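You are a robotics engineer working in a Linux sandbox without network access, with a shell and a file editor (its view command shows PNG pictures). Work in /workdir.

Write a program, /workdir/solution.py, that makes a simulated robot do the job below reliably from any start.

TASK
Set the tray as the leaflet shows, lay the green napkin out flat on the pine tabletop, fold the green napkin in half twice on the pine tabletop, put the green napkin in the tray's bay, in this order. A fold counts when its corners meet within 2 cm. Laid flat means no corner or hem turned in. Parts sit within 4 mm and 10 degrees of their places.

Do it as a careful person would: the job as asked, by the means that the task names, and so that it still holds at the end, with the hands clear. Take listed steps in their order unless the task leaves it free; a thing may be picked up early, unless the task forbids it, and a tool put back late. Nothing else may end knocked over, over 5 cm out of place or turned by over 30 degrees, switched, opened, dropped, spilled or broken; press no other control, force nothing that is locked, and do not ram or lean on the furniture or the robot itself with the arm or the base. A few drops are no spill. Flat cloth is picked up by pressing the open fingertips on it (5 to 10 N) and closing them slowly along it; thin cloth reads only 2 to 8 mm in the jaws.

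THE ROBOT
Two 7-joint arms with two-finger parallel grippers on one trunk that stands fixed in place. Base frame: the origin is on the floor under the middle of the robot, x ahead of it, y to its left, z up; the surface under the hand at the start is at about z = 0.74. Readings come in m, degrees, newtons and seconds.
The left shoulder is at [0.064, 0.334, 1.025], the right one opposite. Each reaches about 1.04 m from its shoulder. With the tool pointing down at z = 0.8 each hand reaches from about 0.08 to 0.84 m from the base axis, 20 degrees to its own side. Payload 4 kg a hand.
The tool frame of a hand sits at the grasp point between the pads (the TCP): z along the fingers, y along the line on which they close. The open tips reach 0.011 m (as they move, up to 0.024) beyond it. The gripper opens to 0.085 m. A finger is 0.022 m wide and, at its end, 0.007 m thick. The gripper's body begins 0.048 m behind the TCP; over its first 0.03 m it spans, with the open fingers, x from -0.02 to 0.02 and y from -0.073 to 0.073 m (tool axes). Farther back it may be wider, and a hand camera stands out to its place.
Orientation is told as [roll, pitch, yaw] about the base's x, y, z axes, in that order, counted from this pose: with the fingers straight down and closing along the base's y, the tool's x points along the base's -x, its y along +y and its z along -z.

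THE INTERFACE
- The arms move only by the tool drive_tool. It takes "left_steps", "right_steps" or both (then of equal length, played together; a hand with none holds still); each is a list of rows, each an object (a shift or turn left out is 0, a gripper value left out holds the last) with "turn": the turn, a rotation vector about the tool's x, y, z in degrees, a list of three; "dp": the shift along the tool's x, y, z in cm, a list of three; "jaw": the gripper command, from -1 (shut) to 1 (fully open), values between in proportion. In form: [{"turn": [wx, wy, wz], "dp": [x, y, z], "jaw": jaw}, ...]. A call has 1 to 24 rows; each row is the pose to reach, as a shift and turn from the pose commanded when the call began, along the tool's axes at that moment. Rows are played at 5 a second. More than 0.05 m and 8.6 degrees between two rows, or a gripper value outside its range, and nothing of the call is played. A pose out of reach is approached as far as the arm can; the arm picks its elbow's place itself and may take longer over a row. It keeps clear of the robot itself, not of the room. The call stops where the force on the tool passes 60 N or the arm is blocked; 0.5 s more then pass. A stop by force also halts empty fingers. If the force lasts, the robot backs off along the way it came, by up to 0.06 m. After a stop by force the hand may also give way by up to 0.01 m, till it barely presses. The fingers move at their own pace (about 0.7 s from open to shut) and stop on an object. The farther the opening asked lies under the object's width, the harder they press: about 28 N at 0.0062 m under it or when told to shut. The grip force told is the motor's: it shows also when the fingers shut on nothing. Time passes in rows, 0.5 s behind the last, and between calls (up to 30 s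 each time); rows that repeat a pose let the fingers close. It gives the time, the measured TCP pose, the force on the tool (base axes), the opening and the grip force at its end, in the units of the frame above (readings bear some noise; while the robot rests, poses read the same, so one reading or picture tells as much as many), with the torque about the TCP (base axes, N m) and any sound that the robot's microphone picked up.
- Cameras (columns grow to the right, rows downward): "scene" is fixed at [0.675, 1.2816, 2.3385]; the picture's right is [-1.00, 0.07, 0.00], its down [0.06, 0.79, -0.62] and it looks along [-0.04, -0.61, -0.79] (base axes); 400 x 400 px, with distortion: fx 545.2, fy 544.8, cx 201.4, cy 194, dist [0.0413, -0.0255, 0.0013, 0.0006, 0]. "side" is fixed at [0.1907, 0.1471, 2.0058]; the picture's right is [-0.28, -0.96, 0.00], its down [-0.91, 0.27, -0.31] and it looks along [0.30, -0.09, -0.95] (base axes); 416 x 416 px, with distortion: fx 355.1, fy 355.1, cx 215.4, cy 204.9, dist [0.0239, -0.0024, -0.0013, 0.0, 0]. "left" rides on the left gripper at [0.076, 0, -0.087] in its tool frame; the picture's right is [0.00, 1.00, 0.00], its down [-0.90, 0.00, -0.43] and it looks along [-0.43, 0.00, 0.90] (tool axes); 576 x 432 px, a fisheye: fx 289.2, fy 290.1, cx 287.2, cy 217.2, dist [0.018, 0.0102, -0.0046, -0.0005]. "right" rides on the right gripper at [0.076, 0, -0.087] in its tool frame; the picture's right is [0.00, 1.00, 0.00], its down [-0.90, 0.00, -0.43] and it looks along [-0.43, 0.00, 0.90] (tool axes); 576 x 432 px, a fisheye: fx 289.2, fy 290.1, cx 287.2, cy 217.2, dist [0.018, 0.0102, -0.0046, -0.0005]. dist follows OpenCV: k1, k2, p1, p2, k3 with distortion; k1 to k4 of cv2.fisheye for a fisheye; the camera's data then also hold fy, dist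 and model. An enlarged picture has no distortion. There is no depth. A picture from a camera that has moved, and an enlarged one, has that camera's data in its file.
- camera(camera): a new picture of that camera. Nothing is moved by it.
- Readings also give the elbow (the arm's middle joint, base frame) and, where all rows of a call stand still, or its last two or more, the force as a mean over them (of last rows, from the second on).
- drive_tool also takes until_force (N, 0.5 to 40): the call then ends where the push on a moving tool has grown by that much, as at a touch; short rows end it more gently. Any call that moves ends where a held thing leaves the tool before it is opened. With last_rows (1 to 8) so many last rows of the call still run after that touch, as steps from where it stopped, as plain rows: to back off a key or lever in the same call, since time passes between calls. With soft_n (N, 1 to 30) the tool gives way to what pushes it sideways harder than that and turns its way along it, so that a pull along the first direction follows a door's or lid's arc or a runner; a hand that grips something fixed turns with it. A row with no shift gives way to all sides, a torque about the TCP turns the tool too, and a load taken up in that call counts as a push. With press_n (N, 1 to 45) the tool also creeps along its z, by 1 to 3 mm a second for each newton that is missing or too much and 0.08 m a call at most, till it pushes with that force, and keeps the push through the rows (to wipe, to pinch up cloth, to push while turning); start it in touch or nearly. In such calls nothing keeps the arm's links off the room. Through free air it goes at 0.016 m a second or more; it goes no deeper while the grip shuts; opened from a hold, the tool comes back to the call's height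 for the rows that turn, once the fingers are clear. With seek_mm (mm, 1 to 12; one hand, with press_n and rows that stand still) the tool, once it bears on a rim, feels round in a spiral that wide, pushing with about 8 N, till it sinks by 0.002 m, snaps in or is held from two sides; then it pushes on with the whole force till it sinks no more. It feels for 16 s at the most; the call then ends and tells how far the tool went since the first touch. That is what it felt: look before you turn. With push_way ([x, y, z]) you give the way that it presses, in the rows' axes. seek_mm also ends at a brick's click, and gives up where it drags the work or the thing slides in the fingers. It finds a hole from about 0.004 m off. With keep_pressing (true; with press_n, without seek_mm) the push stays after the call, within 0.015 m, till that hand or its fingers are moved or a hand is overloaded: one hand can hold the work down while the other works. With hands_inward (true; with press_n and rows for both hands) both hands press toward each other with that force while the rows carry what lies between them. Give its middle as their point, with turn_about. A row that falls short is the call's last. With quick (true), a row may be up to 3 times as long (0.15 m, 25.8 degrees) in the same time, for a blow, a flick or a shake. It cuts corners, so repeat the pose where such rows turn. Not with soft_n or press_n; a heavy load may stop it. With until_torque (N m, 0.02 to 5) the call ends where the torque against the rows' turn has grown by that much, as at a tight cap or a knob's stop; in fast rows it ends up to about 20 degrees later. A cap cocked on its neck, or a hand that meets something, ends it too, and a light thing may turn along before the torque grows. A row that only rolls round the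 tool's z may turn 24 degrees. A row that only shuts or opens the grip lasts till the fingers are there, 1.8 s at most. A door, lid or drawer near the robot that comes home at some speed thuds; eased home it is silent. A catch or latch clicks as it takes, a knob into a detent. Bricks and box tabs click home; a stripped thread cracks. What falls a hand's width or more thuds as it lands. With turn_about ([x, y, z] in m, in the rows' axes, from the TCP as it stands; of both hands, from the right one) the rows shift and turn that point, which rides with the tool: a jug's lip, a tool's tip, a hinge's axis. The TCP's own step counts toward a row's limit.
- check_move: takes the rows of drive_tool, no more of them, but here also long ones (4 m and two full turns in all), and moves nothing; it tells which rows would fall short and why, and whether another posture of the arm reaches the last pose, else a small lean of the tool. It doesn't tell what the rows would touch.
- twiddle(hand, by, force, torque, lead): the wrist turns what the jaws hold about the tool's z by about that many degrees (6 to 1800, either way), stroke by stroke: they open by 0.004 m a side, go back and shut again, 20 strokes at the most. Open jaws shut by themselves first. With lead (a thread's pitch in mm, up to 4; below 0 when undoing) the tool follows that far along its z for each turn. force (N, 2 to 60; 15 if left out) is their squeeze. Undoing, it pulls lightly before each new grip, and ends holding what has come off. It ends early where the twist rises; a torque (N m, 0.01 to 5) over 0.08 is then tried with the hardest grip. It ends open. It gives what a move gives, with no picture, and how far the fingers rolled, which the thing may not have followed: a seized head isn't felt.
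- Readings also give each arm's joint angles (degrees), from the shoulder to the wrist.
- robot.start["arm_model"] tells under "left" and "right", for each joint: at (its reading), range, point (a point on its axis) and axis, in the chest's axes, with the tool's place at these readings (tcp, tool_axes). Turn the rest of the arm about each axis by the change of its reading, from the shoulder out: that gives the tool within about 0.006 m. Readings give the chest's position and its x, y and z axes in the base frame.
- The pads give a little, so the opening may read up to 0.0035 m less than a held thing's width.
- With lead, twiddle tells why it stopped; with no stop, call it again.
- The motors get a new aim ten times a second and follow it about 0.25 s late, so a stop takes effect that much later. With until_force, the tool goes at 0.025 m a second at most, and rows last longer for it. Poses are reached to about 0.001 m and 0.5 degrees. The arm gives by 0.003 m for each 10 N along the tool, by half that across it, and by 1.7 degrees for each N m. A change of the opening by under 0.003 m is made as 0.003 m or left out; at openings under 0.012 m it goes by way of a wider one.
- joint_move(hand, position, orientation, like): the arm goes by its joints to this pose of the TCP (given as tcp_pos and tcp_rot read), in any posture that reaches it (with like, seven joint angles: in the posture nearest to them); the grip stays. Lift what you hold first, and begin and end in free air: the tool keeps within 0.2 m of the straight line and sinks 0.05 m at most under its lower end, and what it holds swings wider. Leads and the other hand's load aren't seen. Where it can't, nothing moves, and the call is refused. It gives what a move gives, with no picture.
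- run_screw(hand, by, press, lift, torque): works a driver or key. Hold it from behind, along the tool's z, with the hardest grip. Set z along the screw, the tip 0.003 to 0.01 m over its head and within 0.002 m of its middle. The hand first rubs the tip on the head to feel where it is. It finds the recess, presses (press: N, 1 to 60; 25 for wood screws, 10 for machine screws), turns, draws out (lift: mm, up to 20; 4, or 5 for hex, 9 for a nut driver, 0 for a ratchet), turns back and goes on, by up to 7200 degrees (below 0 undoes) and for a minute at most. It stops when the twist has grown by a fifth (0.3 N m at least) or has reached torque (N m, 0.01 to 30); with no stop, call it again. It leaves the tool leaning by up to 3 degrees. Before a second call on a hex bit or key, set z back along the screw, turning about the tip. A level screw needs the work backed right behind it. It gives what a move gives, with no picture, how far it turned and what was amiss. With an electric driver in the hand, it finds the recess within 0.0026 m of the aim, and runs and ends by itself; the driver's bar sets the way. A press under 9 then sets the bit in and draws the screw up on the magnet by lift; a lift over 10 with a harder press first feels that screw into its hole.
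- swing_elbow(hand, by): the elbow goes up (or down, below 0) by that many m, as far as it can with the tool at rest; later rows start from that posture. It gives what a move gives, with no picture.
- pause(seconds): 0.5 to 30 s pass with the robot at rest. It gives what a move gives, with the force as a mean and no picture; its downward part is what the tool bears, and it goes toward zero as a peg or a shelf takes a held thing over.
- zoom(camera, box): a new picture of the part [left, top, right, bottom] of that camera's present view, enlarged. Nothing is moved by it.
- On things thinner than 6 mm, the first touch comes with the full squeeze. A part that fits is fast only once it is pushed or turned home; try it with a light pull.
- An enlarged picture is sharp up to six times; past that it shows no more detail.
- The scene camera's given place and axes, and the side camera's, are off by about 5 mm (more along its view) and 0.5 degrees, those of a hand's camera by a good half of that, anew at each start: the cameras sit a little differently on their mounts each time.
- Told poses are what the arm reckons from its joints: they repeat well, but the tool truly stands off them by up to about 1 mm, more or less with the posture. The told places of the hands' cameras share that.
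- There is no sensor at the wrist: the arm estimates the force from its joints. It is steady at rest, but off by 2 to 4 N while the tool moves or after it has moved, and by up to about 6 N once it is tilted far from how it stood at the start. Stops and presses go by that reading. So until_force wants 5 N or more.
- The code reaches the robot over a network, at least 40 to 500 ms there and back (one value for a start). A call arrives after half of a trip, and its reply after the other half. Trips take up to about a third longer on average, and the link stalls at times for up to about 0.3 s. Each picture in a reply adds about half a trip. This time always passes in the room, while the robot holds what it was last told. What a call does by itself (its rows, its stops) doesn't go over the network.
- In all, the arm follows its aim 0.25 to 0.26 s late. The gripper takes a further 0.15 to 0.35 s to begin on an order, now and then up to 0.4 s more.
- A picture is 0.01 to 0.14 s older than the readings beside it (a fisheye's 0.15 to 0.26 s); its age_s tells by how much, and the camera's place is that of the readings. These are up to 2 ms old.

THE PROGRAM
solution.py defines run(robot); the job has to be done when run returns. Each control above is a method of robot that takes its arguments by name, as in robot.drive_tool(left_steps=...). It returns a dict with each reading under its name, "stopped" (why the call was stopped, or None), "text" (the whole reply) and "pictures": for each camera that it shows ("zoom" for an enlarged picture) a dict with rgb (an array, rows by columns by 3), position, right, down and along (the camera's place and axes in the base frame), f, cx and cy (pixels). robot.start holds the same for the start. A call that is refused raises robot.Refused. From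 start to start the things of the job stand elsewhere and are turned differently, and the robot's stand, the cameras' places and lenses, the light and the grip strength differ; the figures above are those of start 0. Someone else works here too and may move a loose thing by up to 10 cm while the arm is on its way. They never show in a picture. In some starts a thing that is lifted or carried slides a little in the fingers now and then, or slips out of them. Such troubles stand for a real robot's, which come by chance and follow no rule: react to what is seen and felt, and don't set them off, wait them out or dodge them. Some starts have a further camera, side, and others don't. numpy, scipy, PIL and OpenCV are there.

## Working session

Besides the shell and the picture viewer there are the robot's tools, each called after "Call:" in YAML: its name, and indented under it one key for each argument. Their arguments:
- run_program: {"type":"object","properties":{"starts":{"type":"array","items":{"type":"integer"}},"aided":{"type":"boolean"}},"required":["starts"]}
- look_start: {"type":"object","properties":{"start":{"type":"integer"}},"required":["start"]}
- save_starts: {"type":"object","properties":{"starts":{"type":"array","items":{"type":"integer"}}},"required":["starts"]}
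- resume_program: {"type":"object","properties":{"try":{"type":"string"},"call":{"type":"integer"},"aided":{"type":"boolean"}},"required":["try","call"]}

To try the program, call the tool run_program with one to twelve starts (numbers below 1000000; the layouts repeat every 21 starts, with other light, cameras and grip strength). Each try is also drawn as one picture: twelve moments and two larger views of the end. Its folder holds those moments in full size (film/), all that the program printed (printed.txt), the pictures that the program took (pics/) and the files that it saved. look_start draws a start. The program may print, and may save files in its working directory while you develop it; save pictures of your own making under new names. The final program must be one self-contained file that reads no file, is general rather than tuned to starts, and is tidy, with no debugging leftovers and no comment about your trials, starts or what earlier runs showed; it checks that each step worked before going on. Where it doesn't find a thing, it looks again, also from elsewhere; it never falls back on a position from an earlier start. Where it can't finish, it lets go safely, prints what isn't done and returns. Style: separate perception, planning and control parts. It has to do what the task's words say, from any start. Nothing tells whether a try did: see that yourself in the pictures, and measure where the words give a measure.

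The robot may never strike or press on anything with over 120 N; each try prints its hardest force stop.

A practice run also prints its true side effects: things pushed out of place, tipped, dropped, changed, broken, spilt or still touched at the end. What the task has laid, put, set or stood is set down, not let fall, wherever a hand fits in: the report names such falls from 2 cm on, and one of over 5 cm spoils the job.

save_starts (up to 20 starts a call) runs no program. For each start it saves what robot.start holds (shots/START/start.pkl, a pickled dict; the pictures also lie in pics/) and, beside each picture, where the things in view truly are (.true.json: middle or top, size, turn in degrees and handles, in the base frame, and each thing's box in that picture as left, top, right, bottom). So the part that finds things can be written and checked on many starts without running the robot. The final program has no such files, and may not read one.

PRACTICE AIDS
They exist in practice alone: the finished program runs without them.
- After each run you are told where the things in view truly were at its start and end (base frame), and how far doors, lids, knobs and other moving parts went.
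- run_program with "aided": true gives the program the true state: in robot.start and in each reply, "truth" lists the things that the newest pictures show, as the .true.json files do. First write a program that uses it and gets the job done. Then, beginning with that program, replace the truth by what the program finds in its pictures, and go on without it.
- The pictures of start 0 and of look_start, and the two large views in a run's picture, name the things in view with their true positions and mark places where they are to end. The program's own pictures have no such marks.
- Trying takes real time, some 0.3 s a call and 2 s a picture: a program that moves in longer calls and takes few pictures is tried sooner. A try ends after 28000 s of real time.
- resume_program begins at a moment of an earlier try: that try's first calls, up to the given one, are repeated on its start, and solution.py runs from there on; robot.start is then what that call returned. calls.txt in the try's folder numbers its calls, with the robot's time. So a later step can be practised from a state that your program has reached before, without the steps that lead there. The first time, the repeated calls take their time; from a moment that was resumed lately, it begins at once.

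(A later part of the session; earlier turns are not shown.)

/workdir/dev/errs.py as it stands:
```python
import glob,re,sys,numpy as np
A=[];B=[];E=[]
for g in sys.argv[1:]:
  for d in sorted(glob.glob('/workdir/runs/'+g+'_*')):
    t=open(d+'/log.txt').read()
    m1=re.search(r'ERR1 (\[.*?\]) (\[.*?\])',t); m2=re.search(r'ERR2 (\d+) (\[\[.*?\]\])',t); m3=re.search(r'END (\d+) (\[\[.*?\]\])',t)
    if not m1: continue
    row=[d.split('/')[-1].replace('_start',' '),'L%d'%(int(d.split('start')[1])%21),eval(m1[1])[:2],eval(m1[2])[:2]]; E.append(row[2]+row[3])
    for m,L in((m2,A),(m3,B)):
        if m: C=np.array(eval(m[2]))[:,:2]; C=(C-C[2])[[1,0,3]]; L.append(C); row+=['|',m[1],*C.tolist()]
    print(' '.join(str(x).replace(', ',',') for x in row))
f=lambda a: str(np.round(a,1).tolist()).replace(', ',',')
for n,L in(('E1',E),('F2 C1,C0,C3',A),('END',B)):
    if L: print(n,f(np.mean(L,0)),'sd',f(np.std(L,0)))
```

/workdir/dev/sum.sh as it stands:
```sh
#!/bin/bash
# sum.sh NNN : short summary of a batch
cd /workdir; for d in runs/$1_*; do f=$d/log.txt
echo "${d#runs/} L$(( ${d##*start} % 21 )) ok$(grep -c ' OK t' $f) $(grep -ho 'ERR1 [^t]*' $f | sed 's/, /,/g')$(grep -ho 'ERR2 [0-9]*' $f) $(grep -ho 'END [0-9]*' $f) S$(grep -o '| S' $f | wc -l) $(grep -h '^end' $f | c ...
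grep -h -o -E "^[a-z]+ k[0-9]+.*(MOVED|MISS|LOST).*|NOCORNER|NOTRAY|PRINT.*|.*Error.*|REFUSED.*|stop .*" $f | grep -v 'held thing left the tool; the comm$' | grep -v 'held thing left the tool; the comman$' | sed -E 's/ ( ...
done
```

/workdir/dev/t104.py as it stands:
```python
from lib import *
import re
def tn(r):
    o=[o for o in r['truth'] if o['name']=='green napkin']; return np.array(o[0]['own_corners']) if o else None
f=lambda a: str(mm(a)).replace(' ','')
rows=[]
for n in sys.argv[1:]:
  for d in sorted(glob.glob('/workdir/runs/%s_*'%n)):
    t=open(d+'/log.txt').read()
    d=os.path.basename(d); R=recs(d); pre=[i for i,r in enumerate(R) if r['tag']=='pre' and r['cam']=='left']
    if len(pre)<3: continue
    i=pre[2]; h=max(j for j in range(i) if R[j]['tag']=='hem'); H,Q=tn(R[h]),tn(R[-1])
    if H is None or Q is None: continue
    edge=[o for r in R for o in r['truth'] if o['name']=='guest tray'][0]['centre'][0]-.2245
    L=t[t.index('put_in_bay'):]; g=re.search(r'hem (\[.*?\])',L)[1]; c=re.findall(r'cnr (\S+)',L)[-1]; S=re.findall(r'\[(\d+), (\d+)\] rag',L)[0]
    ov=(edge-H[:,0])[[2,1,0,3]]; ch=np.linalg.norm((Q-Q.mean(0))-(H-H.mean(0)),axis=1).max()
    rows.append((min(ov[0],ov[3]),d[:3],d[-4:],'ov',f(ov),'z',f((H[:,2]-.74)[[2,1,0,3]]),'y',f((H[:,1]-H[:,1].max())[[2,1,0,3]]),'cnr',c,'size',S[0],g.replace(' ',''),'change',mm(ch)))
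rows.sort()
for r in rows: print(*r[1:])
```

Call:
run_program:
  starts: [2357,2361,2363,2365,2367,2369,2370,2371,2372,2374,2375,2385]
  aided: true

```text
start 2357: the program ran to its end; ended at 617 s after 322 calls; force stops 0; side effects: none; picture: runs/060_start2357/film.png
truly, at the start (base frame, m): copper cup middle [0.712, -0.355, 0.76], turned -81.0 degrees; copper cup middle [0.793, -0.422, 0.76], turned 95.0 degrees; salt shaker middle [0.677, -0.426, 0.769], turned -126.0 degrees; pepper shaker middle [0.543, -0.457, 0.769], turned -40.0 degrees; mini white pumpkin middle [0.515, -0.229, 0.76], turned 24.0 degrees; mini orange pumpkin middle [0.641, -0.226, 0.761], turned -86.0 degrees; thanks card middle [0.873, -0.305, 0.776], turned -56.0 degrees; votive candle middle [0.582, -0.39, 0.774], turned -141.0 degrees; votive candle middle [0.726, -0.225, 0.774], turned -30.0 degrees; green napkin middle [0.58, 0.285, 0.739], its own corners [[0.398, 0.392, 0.675], [0.472, 0.062, 0.741], [0.802, 0.182, 0.741], [0.676, 0.512, 0.741]], 100% lying open; pine tabletop top [0.74, 0.1, 0.74], turned -90.0 degrees; tray's bay top [0.584, -0.07, 0.748], turned -90.0 degrees; guest tray middle [0.645, -0.07, 0.753], turned -90.0 degrees
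truly, at the end (base frame, m): copper cup middle [0.782, 0.003, 0.776], turned -81.0 degrees; copper cup middle [0.782, -0.145, 0.776], turned 95.0 degrees; salt shaker middle [0.726, 0.012, 0.785], turned -146.0 degrees; pepper shaker middle [0.726, -0.151, 0.785], turned -1.0 degrees; mini white pumpkin middle [0.725, -0.044, 0.776], turned -89.0 degrees; mini orange pumpkin middle [0.724, -0.098, 0.777], turned -92.0 degrees; thanks card middle [0.787, -0.071, 0.786], turned -90.0 degrees; votive candle middle [0.783, 0.003, 0.794], turned -140.0 degrees; votive candle middle [0.783, -0.144, 0.794], turned -30.0 degrees; green napkin middle [0.581, -0.07, 0.752], its own corners [[0.488, 0.008, 0.751], [0.497, 0.001, 0.75], [0.495, 0.008, 0.749], [0.495, -0.003, 0.753]], 26% lying open; pine tabletop top [0.74, 0.1, 0.74], turned -90.0 degrees; tray's bay top [0.584, -0.07, 0.748], turned -90.0 degrees; guest tray middle [0.645, -0.07, 0.753], turned -90.0 degrees; tray leaflet middle [0.949, 0.05, 0.873], turned -90.0 degrees; card block middle [0.873, -0.305, 0.748], turned -56.0 degrees

start 2361: the program ran to its end; ended at 606 s after 317 calls; force stops 0; side effects: none; picture: runs/060_start2361/film.png
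truly, at the start (base frame, m): copper cup middle [0.536, -0.496, 0.76], turned -11.0 degrees; copper cup middle [0.706, -0.47, 0.76], turned -20.0 degrees; salt shaker middle [0.561, -0.399, 0.769], turned -147.0 degrees; pepper shaker middle [0.397, -0.317, 0.769], turned 172.0 degrees; mini white pumpkin middle [0.475, -0.363, 0.76], turned 77.0 degrees; mini orange pumpkin middle [0.459, -0.294, 0.761], turned -85.0 degrees; thanks card middle [0.72, -0.319, 0.776], turned -116.0 degrees; votive candle middle [0.447, -0.439, 0.774], turned -134.0 degrees; votive candle middle [0.53, -0.296, 0.774], turned 135.0 degrees; green napkin middle [0.527, 0.244, 0.74], its own corners [[0.425, 0.48, 0.741], [0.301, 0.151, 0.734], [0.623, 0.018, 0.741], [0.75, 0.348, 0.741]], 100% lying open; pine tabletop top [0.64, 0.05, 0.74], turned -90.0 degrees; tray's bay top [0.484, -0.12, 0.748], turned -90.0 degrees; guest tray middle [0.545, -0.12, 0.753], turned -90.0 degrees; card block middle [0.72, -0.319, 0.748], turned -116.0 degrees; tray leaflet middle [0.841, 0.002, 0.873], turned -90.0 degrees
truly, at the end (base frame, m): copper cup middle [0.683, -0.047, 0.776], turned -14.0 degrees; copper cup middle [0.684, -0.194, 0.776], turned -19.0 degrees; salt shaker middle [0.625, -0.04, 0.785], turned -147.0 degrees; pepper shaker middle [0.625, -0.2, 0.785], turned 172.0 degrees; mini white pumpkin middle [0.625, -0.093, 0.776], turned -90.0 degrees; mini orange pumpkin middle [0.625, -0.147, 0.777], turned -90.0 degrees; thanks card middle [0.687, -0.12, 0.786], turned -90.0 degrees; votive candle middle [0.684, -0.046, 0.794], turned -134.0 degrees; votive candle middle [0.684, -0.194, 0.794], turned 137.0 degrees; green napkin middle [0.486, -0.116, 0.752], its own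 corners [[0.393, -0.039, 0.751], [0.402, -0.051, 0.75], [0.394, -0.045, 0.749], [0.396, -0.05, 0.752]], 26% lying open; pine tabletop top [0.64, 0.05, 0.74], turned -90.0 degrees; tray's bay top [0.484, -0.12, 0.748], turned -90.0 degrees; guest tray middle [0.545, -0.12, 0.753], turned -90.0 degrees; card block middle [0.72, -0.319, 0.748], turned -116.0 degrees; tray leaflet middle [0.841, 0.002, 0.873], turned -90.0 degrees

start 2363: the program ran to its end; ended at 769 s after 403 calls; force stops 0; side effects: none; picture: runs/060_start2363/film.png
truly, at the start (base frame, m): copper cup middle [0.535, -0.532, 0.76], turned -39.0 degrees; copper cup middle [0.641, -0.358, 0.76], turned -1.0 degrees; salt shaker middle [0.421, -0.343, 0.769], turned -52.0 degrees; pepper shaker middle [0.4, -0.451, 0.769], turned -128.0 degrees; mini white pumpkin middle [0.751, -0.452, 0.76], turned 46.0 degrees; mini orange pumpkin middle [0.506, -0.343, 0.761], turned -93.0 degrees; thanks card middle [0.841, -0.331, 0.776], turned -127.0 degrees; votive candle middle [0.58, -0.35, 0.774], turned -103.0 degrees; votive candle middle [0.644, -0.45, 0.774], turned 24.0 degrees; green napkin middle [0.579, 0.159, 0.74], its own corners [[0.397, 0.34, 0.741], [0.402, -0.013, 0.741], [0.752, -0.015, 0.741], [0.748, 0.338, 0.741]], 100% lying open; pine tabletop top [0.69, 0.0, 0.74], turned -90.0 degrees; tray's bay top [0.534, -0.17, 0.748], turned -90.0 degrees; guest tray middle [0.595, -0.17, 0.753], turned -90.0 degrees
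truly, at the end (base frame, m): copper cup middle [0.733, -0.097, 0.776], turned -38.0 degrees; copper cup middle [0.734, -0.244, 0.776], turned -1.0 degrees; salt shaker middle [0.675, -0.089, 0.785], turned -59.0 degrees; pepper shaker middle [0.686, -0.245, 0.787], turned -108.0 degrees; mini white pumpkin middle [0.675, -0.144, 0.776], turned -88.0 degrees; mini orange pumpkin middle [0.673, -0.197, 0.777], turned -90.0 degrees; thanks card middle [0.737, -0.171, 0.786], turned -90.0 degrees; votive candle middle [0.733, -0.097, 0.794], turned -102.0 degrees; votive candle middle [0.734, -0.244, 0.794], turned 26.0 degrees; green napkin middle [0.579, 0.159, 0.74], its own corners [[0.397, 0.34, 0.741], [0.402, -0.013, 0.741], [0.752, -0.015, 0.741], [0.748, 0.338, 0.741]], 100% lying open; pine tabletop top [0.69, 0.0, 0.74], turned -90.0 degrees; tray's bay top [0.534, -0.17, 0.748], turned -90.0 degrees; guest tray middle [0.595, -0.17, 0.753], turned -90.0 degrees

start 2365: the program ran to its end; ended at 683 s after 326 calls; force stops 0; side effects: none; picture: runs/060_start2365/film.png
truly, at the start (base frame, m): copper cup middle [0.784, -0.321, 0.76], turned -102.0 degrees; copper cup middle [0.621, -0.323, 0.76], turned -176.0 degrees; salt shaker middle [0.567, -0.222, 0.769], turned -25.0 degrees; pepper shaker middle [0.4, -0.276, 0.769], turned -156.0 degrees; mini white pumpkin middle [0.394, -0.371, 0.76], turned 72.0 degrees; mini orange pumpkin middle [0.468, -0.265, 0.761], turned -83.0 degrees; thanks card middle [0.784, -0.198, 0.776], turned -126.0 degrees; votive candle middle [0.537, -0.283, 0.774], turned -179.0 degrees; votive candle middle [0.698, -0.379, 0.774], turned -86.0 degrees; green napkin middle [0.503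, 0.274, 0.74], its own corners [[0.378, 0.499, 0.741], [0.296, 0.158, 0.717], [0.621, 0.059, 0.741], [0.715, 0.399, 0.741]], 100% lying open; pine tabletop top [0.64, 0.1, 0.74], turned -90.0 degrees; tray's bay top [0.484, -0.07, 0.748], turned -90.0 degrees; guest tray middle [0.545, -0.07, 0.753], turned -90.0 degrees; card block middle [0.784, -0.198, 0.748], turned -126.0 degrees; tray leaflet middle [0.844, 0.126, 0.873], turned -91.0 degrees
truly, at the end (base frame, m): copper cup middle [0.683, -0.144, 0.776], turned -102.0 degrees; copper cup middle [0.683, 0.004, 0.776], turned -175.0 degrees; salt shaker middle [0.625, 0.01, 0.785], turned -24.0 degrees; pepper shaker middle [0.626, -0.151, 0.785], turned -156.0 degrees; mini white pumpkin middle [0.624, -0.042, 0.776], turned -90.0 degrees; mini orange pumpkin middle [0.624, -0.096, 0.777], turned -91.0 degrees; thanks card middle [0.687, -0.07, 0.786], turned -90.0 degrees; votive candle middle [0.683, 0.004, 0.794], turned -179.0 degrees; votive candle middle [0.684, -0.144, 0.794], turned -86.0 degrees; green napkin middle [0.488, -0.072, 0.752], its own corners [[0.401, -0.004, 0.752], [0.403, 0.001, 0.752], [0.399, 0.003, 0.752], [0.398, -0.012, 0.752]], 27% lying open; pine tabletop top [0.64, 0.1, 0.74], turned -90.0 degrees; tray's bay top [0.484, -0.07, 0.748], turned -90.0 degrees; guest tray middle [0.545, -0.07, 0.753], turned -90.0 degrees; card block middle [0.784, -0.198, 0.748], turned -126.0 degrees

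start 2367: the program ran to its end; ended at 699 s after 324 calls; force stops 0; side effects: none; picture: runs/060_start2367/film.png
truly, at the start (base frame, m): copper cup middle [0.393, -0.367, 0.76], turned 88.0 degrees; copper cup middle [0.576, -0.309, 0.76], turned 65.0 degrees; salt shaker middle [0.407, -0.25, 0.769], turned -78.0 degrees; pepper shaker middle [0.601, -0.432, 0.769], turned -162.0 degrees; mini white pumpkin middle [0.467, -0.413, 0.76], turned -144.0 degrees; mini orange pumpkin middle [0.499, -0.249, 0.761], turned -95.0 degrees; thanks card middle [0.749, -0.31, 0.776], turned -109.0 degrees; votive candle middle [0.862, -0.257, 0.774], turned -27.0 degrees; votive candle middle [0.738, -0.436, 0.774], turned -114.0 degrees; green napkin middle [0.552, 0.316, 0.74], its own corners [[0.379, 0.506, 0.741], [0.366, 0.153, 0.741], [0.717, 0.134, 0.741], [0.729, 0.487, 0.741]], 100% lying open; pine tabletop top [0.64, 0.1, 0.74], turned -90.0 degrees; tray's bay top [0.484, -0.07, 0.748], turned -90.0 degrees; guest tray middle [0.545, -0.07, 0.753], turned -90.0 degrees; card block middle [0.749, -0.31, 0.748], turned -109.0 degrees
truly, at the end (base frame, m): copper cup middle [0.684, 0.004, 0.776], turned 178.0 degrees; copper cup middle [0.683, -0.144, 0.776], turned 65.0 degrees; salt shaker middle [0.625, 0.01, 0.785], turned -77.0 degrees; pepper shaker middle [0.626, -0.151, 0.785], turned -162.0 degrees; mini white pumpkin middle [0.626, -0.044, 0.776], turned -89.0 degrees; mini orange pumpkin middle [0.624, -0.096, 0.777], turned -89.0 degrees; thanks card middle [0.687, -0.07, 0.786], turned -90.0 degrees; votive candle middle [0.684, -0.144, 0.794], turned -27.0 degrees; votive candle middle [0.685, 0.003, 0.794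], turned -114.0 degrees; green napkin middle [0.485, -0.066, 0.753], its own corners [[0.389, 0.0, 0.751], [0.403, 0.0, 0.75], [0.387, 0.003, 0.749], [0.394, -0.004, 0.753]], 26% lying open; pine tabletop top [0.64, 0.1, 0.74], turned -90.0 degrees; tray's bay top [0.484, -0.07, 0.748], turned -90.0 degrees; guest tray middle [0.545, -0.07, 0.753], turned -90.0 degrees; card block middle [0.749, -0.31, 0.748], turned -109.0 degrees; tray leaflet middle [0.849, 0.05, 0.873], turned -90.0 degrees

start 2369: the program ran to its end; ended at 651 s after 337 calls; force stops 0; side effects: none; picture: runs/060_start2369/film.png
truly, at the start (base frame, m): copper cup middle [0.58, -0.318, 0.76], turned -48.0 degrees; copper cup middle [0.535, -0.409, 0.76], turned 91.0 degrees; salt shaker middle [0.496, -0.314, 0.769], turned -69.0 degrees; pepper shaker middle [0.403, -0.427, 0.769], turned 131.0 degrees; mini white pumpkin middle [0.776, -0.304, 0.76], turned 150.0 degrees; mini orange pumpkin middle [0.569, -0.244, 0.761], turned -74.0 degrees; thanks card middle [0.696, -0.29, 0.776], turned -114.0 degrees; votive candle middle [0.864, -0.253, 0.774], turned -70.0 degrees; votive candle middle [0.394, -0.342, 0.774], turned 41.0 degrees; green napkin middle [0.488, 0.291, 0.74], its own corners [[0.295, 0.435, 0.707], [0.345, 0.089, 0.741], [0.689, 0.152, 0.741], [0.62, 0.498, 0.741]], 100% lying open; pine tabletop top [0.64, 0.1, 0.74], turned -90.0 degrees; tray's bay top [0.484, -0.07, 0.748], turned -90.0 degrees; guest tray middle [0.545, -0.07, 0.753], turned -90.0 degrees; card block middle [0.696, -0.29, 0.748], turned -114.0 degrees
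truly, at the end (base frame, m): copper cup middle [0.683, -0.144, 0.776], turned -48.0 degrees; copper cup middle [0.683, 0.004, 0.776], turned 91.0 degrees; salt shaker middle [0.626, 0.01, 0.785], turned -68.0 degrees; pepper shaker middle [0.625, -0.151, 0.785], turned 131.0 degrees; mini white pumpkin middle [0.626, -0.043, 0.776], turned -90.0 degrees; mini orange pumpkin middle [0.624, -0.096, 0.777], turned -90.0 degrees; thanks card middle [0.687, -0.071, 0.786], turned -90.0 degrees; votive candle middle [0.684, -0.144, 0.794], turned -70.0 degrees; votive candle middle [0.683, 0.004, 0.794], turned -9.0 degrees; green napkin middle [0.481, -0.073, 0.752], its own corners [[0.392, 0.007, 0.751], [0.395, -0.002, 0.75], [0.39, 0.006, 0.75], [0.397, -0.007, 0.753]], 27% lying open; pine tabletop top [0.64, 0.1, 0.74], turned -90.0 degrees; tray's bay top [0.484, -0.07, 0.748], turned -90.0 degrees; guest tray middle [0.545, -0.07, 0.753], turned -90.0 degrees; card block middle [0.695, -0.29, 0.748], turned -114.0 degrees; tray leaflet middle [0.849, 0.05, 0.873], turned -90.0 degrees

start 2370: the program ran to its end; ended at 681 s after 337 calls; force stops 0; side effects: none; picture: runs/060_start2370/film.png
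truly, at the start (base frame, m): copper cup middle [0.638, -0.241, 0.76], turned -69.0 degrees; copper cup middle [0.703, -0.386, 0.76], turned 73.0 degrees; salt shaker middle [0.474, -0.324, 0.769], turned 88.0 degrees; pepper shaker middle [0.625, -0.308, 0.769], turned 128.0 degrees; mini white pumpkin middle [0.602, -0.414, 0.76], turned 115.0 degrees; mini orange pumpkin middle [0.524, -0.243, 0.761], turned -82.0 degrees; thanks card middle [0.806, -0.31, 0.776], turned -88.0 degrees; votive candle middle [0.884, -0.233, 0.774], turned 67.0 degrees; votive candle middle [0.528, -0.446, 0.774], turned -59.0 degrees; green napkin middle [0.617, 0.316, 0.74], its own corners [[0.391, 0.434, 0.73], [0.499, 0.098, 0.741], [0.835, 0.201, 0.741], [0.724, 0.537, 0.741]], 100% lying open; pine tabletop top [0.74, 0.1, 0.74], turned -90.0 degrees; tray's bay top [0.584, -0.07, 0.748], turned -90.0 degrees; guest tray middle [0.645, -0.07, 0.753], turned -90.0 degrees
truly, at the end (base frame, m): copper cup middle [0.783, 0.004, 0.776], turned -88.0 degrees; copper cup middle [0.783, -0.144, 0.776], turned 72.0 degrees; salt shaker middle [0.725, 0.012, 0.785], turned 102.0 degrees; pepper shaker middle [0.725, -0.15, 0.785], turned 127.0 degrees; mini white pumpkin middle [0.724, -0.043, 0.776], turned -89.0 degrees; mini orange pumpkin middle [0.725, -0.096, 0.777], turned -91.0 degrees; thanks card middle [0.787, -0.07, 0.786], turned -90.0 degrees; votive candle middle [0.783, -0.144, 0.794], turned 66.0 degrees; votive candle middle [0.784, 0.004, 0.794], turned 21.0 degrees; green napkin middle [0.578, -0.068, 0.751], its own corners [[0.484, 0.004, 0.75], [0.503, 0.003, 0.75], [0.48, 0.004, 0.749], [0.497, 0.002, 0.753]], 27% lying open; pine tabletop top [0.74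, 0.1, 0.74], turned -90.0 degrees; tray's bay top [0.584, -0.07, 0.748], turned -90.0 degrees; guest tray middle [0.645, -0.07, 0.753], turned -90.0 degrees; card block middle [0.805, -0.31, 0.748], turned -88.0 degrees; tray leaflet middle [0.949, 0.05, 0.873], turned -90.0 degrees

start 2371: the program ran to its end; ended at 696 s after 353 calls; force stops 0; side effects: none; picture: runs/060_start2371/film.png
truly, at the start (base frame, m): copper cup middle [0.791, -0.226, 0.76], turned 154.0 degrees; copper cup middle [0.557, -0.357, 0.76], turned -96.0 degrees; salt shaker middle [0.382, -0.438, 0.769], turned -52.0 degrees; pepper shaker middle [0.405, -0.258, 0.769], turned 165.0 degrees; mini white pumpkin middle [0.456, -0.379, 0.76], turned -69.0 degrees; mini orange pumpkin middle [0.473, -0.301, 0.761], turned -79.0 degrees; thanks card middle [0.688, -0.255, 0.776], turned -51.0 degrees; votive candle middle [0.389, -0.314, 0.774], turned -90.0 degrees; votive candle middle [0.75, -0.395, 0.774], turned -143.0 degrees; green napkin middle [0.547, 0.24, 0.741], its own corners [[0.432, 0.469, 0.741], [0.324, 0.133, 0.741], [0.654, 0.045, 0.777], [0.764, 0.355, 0.741]], 100% lying open; pine tabletop top [0.64, 0.1, 0.74], turned -90.0 degrees; tray's bay top [0.484, -0.07, 0.748], turned -90.0 degrees; guest tray middle [0.545, -0.07, 0.753], turned -90.0 degrees; card block middle [0.688, -0.255, 0.748], turned -51.0 degrees
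truly, at the end (base frame, m): copper cup middle [0.683, -0.144, 0.776], turned -176.0 degrees; copper cup middle [0.682, 0.004, 0.776], turned -96.0 degrees; salt shaker middle [0.625, 0.01, 0.785], turned -52.0 degrees; pepper shaker middle [0.625, -0.15, 0.785], turned 165.0 degrees; mini white pumpkin middle [0.625, -0.044, 0.776], turned -89.0 degrees; mini orange pumpkin middle [0.624, -0.097, 0.777], turned -90.0 degrees; thanks card middle [0.687, -0.071, 0.786], turned -90.0 degrees; votive candle middle [0.683, 0.003, 0.794], turned -120.0 degrees; votive candle middle [0.684, -0.144, 0.794], turned -143.0 degrees; green napkin middle [0.482, -0.074, 0.751], its own corners [[0.398, -0.001, 0.752], [0.398, -0.003, 0.751], [0.393, 0.003, 0.749], [0.397, -0.009, 0.753]], 26% lying open; pine tabletop top [0.64, 0.1, 0.74], turned -90.0 degrees; tray's bay top [0.484, -0.07, 0.748], turned -90.0 degrees; guest tray middle [0.545, -0.07, 0.753], turned -90.0 degrees; card block middle [0.688, -0.255, 0.748], turned -51.0 degrees; tray leaflet middle [0.842, 0.036, 0.873], turned -91.0 degrees

start 2372: the program ran to its end; ended at 714 s after 317 calls; force stops 0; side effects: none; picture: runs/060_start2372/film.png
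truly, at the start (base frame, m): copper cup middle [0.573, -0.331, 0.76], turned 1.0 degrees; copper cup middle [0.757, -0.292, 0.76], turned -137.0 degrees; salt shaker middle [0.609, -0.273, 0.769], turned -99.0 degrees; pepper shaker middle [0.381, -0.467, 0.769], turned -22.0 degrees; mini white pumpkin middle [0.546, -0.429, 0.76], turned 47.0 degrees; mini orange pumpkin middle [0.444, -0.281, 0.761], turned -120.0 degrees; thanks card middle [0.668, -0.37, 0.776], turned -96.0 degrees; votive candle middle [0.453, -0.359, 0.774], turned 74.0 degrees; votive candle middle [0.379, -0.393, 0.774], turned -136.0 degrees; green napkin middle [0.499, 0.214, 0.74], its own corners [[0.297, 0.371, 0.735], [0.344, 0.021, 0.741], [0.692, 0.062, 0.741], [0.644, 0.412, 0.741]], 100% lying open; pine tabletop top [0.64, 0.05, 0.74], turned -90.0 degrees; tray's bay top [0.484, -0.12, 0.748], turned -90.0 degrees; guest tray middle [0.545, -0.12, 0.753], turned -90.0 degrees; card block middle [0.668, -0.37, 0.748], turned -96.0 degrees; tray leaflet middle [0.84, 0.008, 0.873], turned -89.0 degrees
truly, at the end (base frame, m): copper cup middle [0.683, -0.045, 0.776], turned 2.0 degrees; copper cup middle [0.682, -0.194, 0.776], turned -137.0 degrees; salt shaker middle [0.625, -0.04, 0.785], turned -99.0 degrees; pepper shaker middle [0.625, -0.2, 0.785], turned -23.0 degrees; mini white pumpkin middle [0.624, -0.093, 0.776], turned -90.0 degrees; mini orange pumpkin middle [0.625, -0.147, 0.777], turned -90.0 degrees; thanks card middle [0.687, -0.12, 0.786], turned -90.0 degrees; votive candle middle [0.683, -0.194, 0.794], turned 74.0 degrees; votive candle middle [0.683, -0.046, 0.794], turned -136.0 degrees; green napkin middle [0.481, -0.117, 0.753], its own corners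 [[0.395, -0.042, 0.752], [0.408, -0.045, 0.75], [0.401, -0.042, 0.75], [0.41, -0.041, 0.752]], 25% lying open; pine tabletop top [0.64, 0.05, 0.74], turned -90.0 degrees; tray's bay top [0.484, -0.12, 0.748], turned -90.0 degrees; guest tray middle [0.545, -0.12, 0.753], turned -90.0 degrees; card block middle [0.668, -0.37, 0.748], turned -96.0 degrees; tray leaflet middle [0.84, 0.008, 0.873], turned -89.0 degrees

start 2374: the program ran to its end; ended at 680 s after 348 calls; force stops 0; side effects: none; picture: runs/060_start2374/film.png
truly, at the start (base frame, m): copper cup middle [0.538, -0.326, 0.76], turned -163.0 degrees; copper cup middle [0.67, -0.308, 0.76], turned -92.0 degrees; salt shaker middle [0.78, -0.417, 0.769], turned 62.0 degrees; pepper shaker middle [0.64, -0.226, 0.769], turned -43.0 degrees; mini white pumpkin middle [0.563, -0.245, 0.76], turned 74.0 degrees; mini orange pumpkin middle [0.453, -0.255, 0.761], turned -104.0 degrees; thanks card middle [0.784, -0.288, 0.776], turned -87.0 degrees; votive candle middle [0.454, -0.333, 0.774], turned 83.0 degrees; votive candle middle [0.469, -0.428, 0.774], turned 79.0 degrees; green napkin middle [0.61, 0.215, 0.741], its own corners [[0.467, 0.428, 0.741], [0.403, 0.08, 0.741], [0.747, 0.048, 0.781], [0.81, 0.354, 0.744]], 100% lying open; pine tabletop top [0.69, 0.1, 0.74], turned -90.0 degrees; tray's bay top [0.534, -0.07, 0.748], turned -90.0 degrees; guest tray middle [0.595, -0.07, 0.753], turned -90.0 degrees; card block middle [0.784, -0.288, 0.748], turned -87.0 degrees
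truly, at the end (base frame, m): copper cup middle [0.733, 0.005, 0.776], turned -172.0 degrees; copper cup middle [0.733, -0.144, 0.776], turned -92.0 degrees; salt shaker middle [0.676, 0.011, 0.785], turned 63.0 degrees; pepper shaker middle [0.675, -0.15, 0.785], turned -44.0 degrees; mini white pumpkin middle [0.676, -0.043, 0.776], turned -88.0 degrees; mini orange pumpkin middle [0.675, -0.096, 0.777], turned -90.0 degrees; thanks card middle [0.737, -0.07, 0.786], turned -90.0 degrees; votive candle middle [0.734, 0.005, 0.794], turned 54.0 degrees; votive candle middle [0.734, -0.143, 0.794], turned 69.0 degrees; green napkin middle [0.539, -0.075, 0.755], its own corners [[0.451, -0.004, 0.751], [0.46, -0.003, 0.75], [0.45, 0.004, 0.749], [0.455, -0.016, 0.752]], 25% lying open; pine tabletop top [0.69, 0.1, 0.74], turned -90.0 degrees; tray's bay top [0.534, -0.07, 0.748], turned -90.0 degrees; guest tray middle [0.595, -0.07, 0.753], turned -90.0 degrees; card block middle [0.784, -0.288, 0.748], turned -87.0 degrees; tray leaflet middle [0.895, 0.105, 0.873], turned -90.0 degrees

start 2375: the program ran to its end; ended at 686 s after 375 calls; force stops 0; side effects: none; picture: runs/060_start2375/film.png
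truly, at the start (base frame, m): copper cup middle [0.647, -0.184, 0.76], turned 45.0 degrees; copper cup middle [0.679, -0.368, 0.76], turned 62.0 degrees; salt shaker middle [0.571, -0.277, 0.769], turned -19.0 degrees; pepper shaker middle [0.684, -0.274, 0.769], turned 87.0 degrees; mini white pumpkin middle [0.494, -0.308, 0.76], turned -145.0 degrees; mini orange pumpkin middle [0.513, -0.183, 0.761], turned -105.0 degrees; thanks card middle [0.868, -0.247, 0.776], turned -101.0 degrees; votive candle middle [0.728, -0.221, 0.774], turned -90.0 degrees; votive candle middle [0.491, -0.39, 0.774], turned -114.0 degrees; green napkin middle [0.645, 0.319, 0.74], its own corners [[0.477, 0.513, 0.741], [0.455, 0.16, 0.741], [0.805, 0.132, 0.741], [0.827, 0.484, 0.741]], 100% lying open; pine tabletop top [0.74, 0.15, 0.74], turned -90.0 degrees; tray's bay top [0.584, -0.02, 0.748], turned -90.0 degrees; guest tray middle [0.645, -0.02, 0.753], turned -90.0 degrees
truly, at the end (base frame, m): copper cup middle [0.783, 0.053, 0.776], turned 5.0 degrees; copper cup middle [0.783, -0.095, 0.776], turned 62.0 degrees; salt shaker middle [0.724, 0.061, 0.785], turned -29.0 degrees; pepper shaker middle [0.725, -0.1, 0.785], turned 87.0 degrees; mini white pumpkin middle [0.725, 0.008, 0.776], turned -90.0 degrees; mini orange pumpkin middle [0.724, -0.047, 0.777], turned -89.0 degrees; thanks card middle [0.787, -0.02, 0.786], turned -90.0 degrees; votive candle middle [0.783, -0.094, 0.794], turned -90.0 degrees; votive candle middle [0.784, 0.053, 0.794], turned -34.0 degrees; green napkin middle [0.585, -0.024, 0.752], its own corners [[0.492, 0.056, 0.751], [0.503, 0.044, 0.75], [0.499, 0.053, 0.75], [0.5, 0.045, 0.753]], 27% lying open; pine tabletop top [0.74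, 0.15, 0.74], turned -90.0 degrees; tray's bay top [0.584, -0.02, 0.748], turned -90.0 degrees; guest tray middle [0.645, -0.02, 0.753], turned -90.0 degrees; card block middle [0.868, -0.248, 0.748], turned -101.0 degrees; tray leaflet middle [0.949, 0.1, 0.873], turned -90.0 degrees

start 2385: the program ran to its end; ended at 772 s after 340 calls; force stops 0; side effects: none; picture: runs/060_start2385/film.png
truly, at the start (base frame, m): copper cup middle [0.52, -0.454, 0.76], turned -143.0 degrees; copper cup middle [0.72, -0.371, 0.76], turned -10.0 degrees; salt shaker middle [0.535, -0.534, 0.769], turned 126.0 degrees; pepper shaker middle [0.333, -0.546, 0.769], turned -28.0 degrees; mini white pumpkin middle [0.335, -0.467, 0.76], turned 98.0 degrees; mini orange pumpkin middle [0.428, -0.431, 0.761], turned -106.0 degrees; thanks card middle [0.657, -0.466, 0.776], turned -91.0 degrees; votive candle middle [0.443, -0.577, 0.774], turned 81.0 degrees; votive candle middle [0.351, -0.399, 0.774], turned 75.0 degrees; green napkin middle [0.473, 0.18, 0.74], its own corners [[0.313, 0.381, 0.741], [0.277, 0.029, 0.741], [0.625, -0.012, 0.741], [0.661, 0.339, 0.741]], 100% lying open; pine tabletop top [0.59, -0.05, 0.74], turned -90.0 degrees; tray's bay top [0.434, -0.22, 0.748], turned -90.0 degrees; card block middle [0.657, -0.466, 0.748], turned -91.0 degrees; tray leaflet middle [0.799, -0.1, 0.873], turned -90.0 degrees; guest tray middle [0.495, -0.22, 0.753], turned -90.0 degrees
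truly, at the end (base frame, m): copper cup middle [0.633, -0.146, 0.776], turned -142.0 degrees; copper cup middle [0.633, -0.294, 0.776], turned -9.0 degrees; salt shaker middle [0.575, -0.14, 0.785], turned 127.0 degrees; pepper shaker middle [0.576, -0.301, 0.785], turned -29.0 degrees; mini white pumpkin middle [0.575, -0.194, 0.776], turned -90.0 degrees; mini orange pumpkin middle [0.574, -0.247, 0.777], turned -90.0 degrees; thanks card middle [0.637, -0.22, 0.786], turned -91.0 degrees; votive candle middle [0.633, -0.294, 0.794], turned 81.0 degrees; votive candle middle [0.634, -0.146, 0.794], turned 75.0 degrees; green napkin middle [0.432, -0.231, 0.752], its own corners [[0.343, -0.149, 0.752], [0.348, -0.17, 0.75], [0.347, -0.154, 0.751], [0.347, -0.158, 0.755]], 26% lying open; pine tabletop top [0.59, -0.05, 0.74], turned -90.0 degrees; tray's bay top [0.434, -0.22, 0.748], turned -90.0 degrees; guest tray middle [0.495, -0.22, 0.753], turned -90.0 degrees; tray leaflet middle [0.799, -0.1, 0.873], turned -90.0 degrees
```

```bash
cd /workdir; dev/sum.sh 060 400; python dev/errs.py 060; cd dev; python t104.py 060; grep -A12 '^pepps' ../runs/060_start2363/log.txt | cut -c1-900
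```

```text
060_start2357 L5 ok9 ERR1 [-5,-4,-1] [3,-10,-2] ERR2 16 END 13 S9 616.5
060_start2361 L9 ok9 ERR1 [-2,-1,-1] [5,-8,-1] ERR2 15 END 15 S9 605.5
060_start2363 L11 ok8   S0 768.8
     stop 89 carry votican stopped in row 4 (right hand): the held thing left the tool; the comma
     votican k22 g..0/0  gap 0.0355  h24/46/81 LOST at [68,-236,24] gap 0.0 [([139,74,54],0),([59,-256,34],0)] T [-0.3,0.4] 0.0 seen 0.37 [0,2] 0 set [-1,-147,0] FAIL t179 n96
     saltsha k44 g..0/0  gap 0.0315  h24/42/50 LOST at [-176,-172,24] gap 0.0253 [([-175,-172,30],2)] T [-0.6,0.6] 0.2 seen 0.0 [0,0] 0 set [252,253,16] FAIL t344 n188
     peppsha k52 g..0/0  gap 0.0315  h24/30/50 LOST at [80,-82,49] gap 0.026 [([74,-84,56],13)] T [0.2,-0.5] -0.0 seen 0.0 [-4,-1] 0 set [-11,-6,5,'tilt',48] FAIL t411 n224
     PRINT Stopped because the pepper shaker did not show in a close look. Not done: setting the tray,laying the napkin flat,the first fold,the second fold,putting the napkin in the bay.
060_start2365 L13 ok9 ERR1 [-1,5,0] [6,-1,-1] ERR2 12 END 15 S10 682.4
060_start2367 L15 ok9 ERR1 [-3,1,0] [11,-4,-1] ERR2 15 END 16 S10 698.5
060_start2369 L17 ok9 ERR1 [-6,-2,-1] [4,-5,-5] ERR2 13 END 15 S9 650.8
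060_start2370 L18 ok9 ERR1 [-5,-1,-1] [9,-7,-1] ERR2 19 END 23 S9 680.8
     saltsha k40 g..-20/-20 MOVED FAIL t341 n173
060_start2371 L19 ok9 ERR1 [3,0,-1] [4,-6,-1] ERR2 9 END 13 S11 695.5
     votican k18 g..-10/-50 MOVED FAIL t150 n73
060_start2372 L20 ok9 ERR1 [-2,3,0] [4,-7,-2] ERR2 14 END 15 S9 714.2
060_start2374 L1 ok9 ERR1 [-2,0,-1] [9,-5,-1] ERR2 16 END 21 S10 679.5
060_start2375 L2 ok9 ERR1 [-3,-2,-1] [3,-10,-2] ERR2 18 END 16 S11 685.8
     whitpum k31 g..-10/55 MOVED FAIL t263 n145
060_start2385 L12 ok9 ERR1 [0,-5,0] [-2,-12,-2] ERR2 21 END 22 S12 771.8
060 2357 L5 [-5,-4] [3,-10] | 16 [-9,-3] [1,9] [-8,-1] | 13 [2,-7] [-7,0] [0,-11]
060 2361 L9 [-2,-1] [5,-8] | 15 [-9,-4] [1,7] [-4,0] | 15 [8,-6] [-1,6] [2,-5]
060 2365 L13 [-1,5] [6,-1] | 12 [-5,-5] [-9,4] [-11,2] | 15 [4,-2] [2,-7] [-1,-15]
060 2367 L15 [-3,1] [11,-4] | 15 [-6,-10] [-3,6] [-5,-4] | 16 [16,-3] [2,-3] [7,-7]
060 2369 L17 [-6,-2] [4,-5] | 13 [-9,-1] [1,6] [-9,-3] | 15 [6,-8] [2,1] [8,-13]
060 2370 L18 [-5,-1] [9,-7] | 19 [-7,-10] [0,8] [-3,-3] | 23 [23,-1] [4,0] [17,-2]
060 2371 L19 [3,0] [4,-6] | 9 [-5,-3] [-4,3] [-7,-1] | 13 [6,-7] [6,-5] [5,-12]
060 2372 L20 [-2,3] [4,-7] | 14 [-6,-4] [-2,9] [-1,0] | 15 [7,-3] [-6,0] [9,1]
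060 2374 L1 [-2,0] [9,-5] | 16 [-9,-5] [-9,8] [-16,1] | 21 [10,-7] [1,-8] [5,-20]
060 2375 L2 [-3,-2] [3,-10] | 18 [-10,-3] [5,6] [-2,-6] | 16 [4,-9] [-8,3] [1,-8]
060 2385 L12 [0,-5] [-2,-12] | 21 [-14,1] [7,5] [-2,-1] | 22 [1,-16] [-4,5] [0,-4]
E1 [-2.4,-0.5,5.1,-6.8] sd [2.4,2.7,3.4,3.0]
F2 C1,C0,C3 [[-8.1,-4.3],[-1.1,6.5],[-6.2,-1.5]] sd [[2.5,3.2],[4.8,1.9],[4.4,2.2]]
END [[7.9,-6.3],[-0.8,-0.7],[4.8,-8.7]] sd [[6.2,4.0],[4.5,4.4],[5.1,5.9]]
060 2372 ov [9,6,18,10] z [1,2,4,4] y [0,-7,-3,-3] cnr -10 size 183 [2.9,1.9] change 6
060 2374 ov [9,4,17,12] z [1,2,3,4] y [0,-9,-8,-17] cnr -17 size 182 [2.4,1.9] change 6
060 2375 ov [13,10,19,10] z [0,1,3,3] y [-4,-14,0,-8] cnr -9 size 179 [3.1,2.3] change 4
060 2369 ov [14,13,19,12] z [0,1,1,4] y [0,-10,0,-11] cnr -19 size 178 [2.8,2.0] change 4
060 2385 ov [12,13,17,12] z [0,2,3,10] y [-7,-21,0,-10] cnr -18 size 178 [2.3,2.1] change 3
060 2357 ov [13,11,21,13] z [0,1,1,4] y [-1,-11,0,-10] cnr -19 size 181 [3.2,2.3] change 3
060 2361 ov [13,9,20,13] z [1,2,2,4] y [0,-9,0,-5] cnr -7 size 180 [3.1,1.9] change 5
060 2365 ov [13,8,17,17] z [0,2,3,4] y [0,-5,-9,-12] cnr -18 size 184 [2.7,1.9] change 4
060 2370 ov [14,5,22,13] z [-2,2,0,3] y [0,-8,-1,-4] cnr -9 size 183 [2.7,2.1] change 11
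060 2367 ov [17,8,22,14] z [-3,1,-1,3] y [0,-6,-3,-6] cnr -21 size 180 [3.3,2.1] change 5
060 2371 ov [16,12,19,17] z [-2,2,3,4] y [0,-6,-4,-10] cnr -19 size 181 [2.6,2.0] change 5
peppsha k52 look 1.0 [1, 0, 0] g50/0/0  gap 0.0315  h24/30/50 LOST at [80, -82, 49] gap 0.026 [([74, -84, 56], 13)] T [0.2, -0.5] -0.0 seen 0.0 [-4, -1] 0 set [-11, -6, 5, 'tilt', 48] FAIL t411 n224
peppsha k56 search5 pepps5 search5 pepps5 search5 pepps5 E51 search5 pepps5 TROUBLE the pepper shaker did not show in a close look peppsha k84 search5 pepps5 search5 pepps5 search5 pepps5 search5 pepps5 TROUBLE the pepper shaker did not show in a close look peppsha k112 search5 pepps5 search5 pepps5 search5 pepps5 E51 search5 pepps5 TROUBLE the pepper shaker did not show in a close look
PRINT Stopped because the pepper shaker did not show in a close look. Not done: setting the tray, laying the napkin flat, the first fold, the second fold, putting the napkin in the bay.
end t 768.8 cpu 197 elbow y -0.557
```

```bash
cd /workdir; diff <(cat src_v2/q3_folds.py src_v2/r4_napkin.py) <(cat src/q3_folds.py src/r4_napkin.py) | grep '^<' | cut -c1-190; for n in 036 037 038 039 040 043 044; do echo "== $n"; python dev/errs.py $n 2>/dev/null| awk '{ if ($1 ~ /^0/) printf "%s/%s ", $7, $12; else print }'; done; ls runs | grep -E '^04[12]' | head -30 | tr '\n' ' '
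```

```text
< HEM_INSET = 0.02
< def hem_grips(corners, near_edge, spacing=None):
<     left = np.array([near_edge - 0.0025, corners['left'][1] - HEM_INSET, TABLE_Z])
<         return {'left': left, 'right': np.array([left[0], corners['right'][1] + HEM_INSET, TABLE_Z])}
<     side, slant = SIDE[hand], (56 if near_edge < 0.29 else 50)
<             for back, aside, rise in ((0.01, 0.10, 0.16), (0.02, 0, 0.05), (0.032, 0, 0), (0, 0, 0))]
<     """Where the hands let go of the first fold, given where their grips belong. The hem falls forward as it is
<     released, and it cannot be shifted sideways without being skewed, so the two errors are shared."""
<     share = (skew - (middle[1] - y)) / 2 + 0.0005
<     return hem_poses(np.array([middle[0] - 0.0145, y - share - 0.002, TABLE_Z + 0.013]), spacing, near_edge, skew=0.9 * share - 0.0021)
< def second_landing(targets, y, spacing, near_edge):
<     return hem_poses(np.r_[targets['left'][:2] + [-0.0115, 0.006 - spacing / 2], TABLE_Z + 0.017], spacing, near_edge)
<         return hem_poses(tray.point(BAY_CENTRE + [ahead, 0.009], TABLE_Z + rise), spacing, near_edge)
<             if self.take_hem(None, HEM_GAP) and self.fold(0.006, first_landing):
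<             if self.take_hem(0.125, HEM_GAP) and self.fold(0.002, second_landing):
<             self.bring_to_edge(QUARTERED, 0.017)
<             if self.take_hem(0.10, HEM_GAP + 0.01):
<     def bring_to_edge(self, size, overhang):
<         """Slides the napkin until its near hem stands over the table's edge."""
<             left, right = (self.sheet.corner(-1, side) for side in (1, -1))
<     def take_hem(self, spacing, gap):
<         approach = hem_approach(hem_grips(expected, self.edge, spacing), self.edge)[:-1]
<         self.corners = {hand: self.close_look(hand, corner, -1, 0.015) for hand, corner in expected.items()}
<             self.grips = hem_grips(self.corners, self.edge, spacing)
<     def fold(self, stretch, landing):
<         """Lays the held hem over onto the far one; tells whether the hands had hold of it all the way."""
<         y, spacing = (grips['left'][1] + grips['right'][1]) / 2, grips['left'][1] - grips['right'][1] + stretch
<         self.arms.move(landing(targets, y, spacing, self.edge), 0.0, step=0.01, hold=1)
<         self.release(0.018)
<     def release(self, gap):
<         """Opens the fingers a little and draws them off the hem."""
<         arms.move({hand: shifted(arms.pose(hand), -0.036 * tool_axes(arms.pose(hand))[:, 2]) for hand in HANDS}, gap, step=0.012)
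<         if not self.bench.check_tray(picture):
== 036
== 037
== 038
== 039
== 040
== 043
16/15 20/20 17/20 13/13 14/13 16/14 17/17 13/13 11/12 10/10 18/19 E1 [-3.2,1.8,3.2,-7.4] sd [3.1,5.8,3.1,4.7]
F2 C1,C0,C3 [[-7.7,-3.1],[-2.8,5.7],[-7.5,-1.9]] sd [[4.5,3.0],[6.7,2.8],[4.6,2.8]]
END [[7.2,-4.8],[1.2,-1.6],[6.5,-8.4]] sd [[3.9,4.6],[5.2,6.0],[3.3,4.9]]
== 044
23/22 10/12 15/14 19/16 11/13 17/13 12/16 15/14 15/16 16/15 14/12 E1 [-2.7,2.7,9.0,-3.7] sd [4.1,5.2,6.8,4.8]
F2 C1,C0,C3 [[-5.4,-7.5],[1.3,2.5],[-1.1,-5.9]] sd [[3.8,6.2],[3.4,5.7],[4.2,5.8]]
END [[9.9,-1.8],[2.0,1.8],[5.6,-2.4]] sd [[5.7,4.9],[4.8,3.7],[5.8,4.7]]
041_start404 041_start406 041_start410 041_start415 041_start417 041_start419 042_start2100 042_start2101 042_start2102 042_start2103 042_start2105 042_start2106 042_start2107 042_start2109 042_start2112 042_start2113 
```

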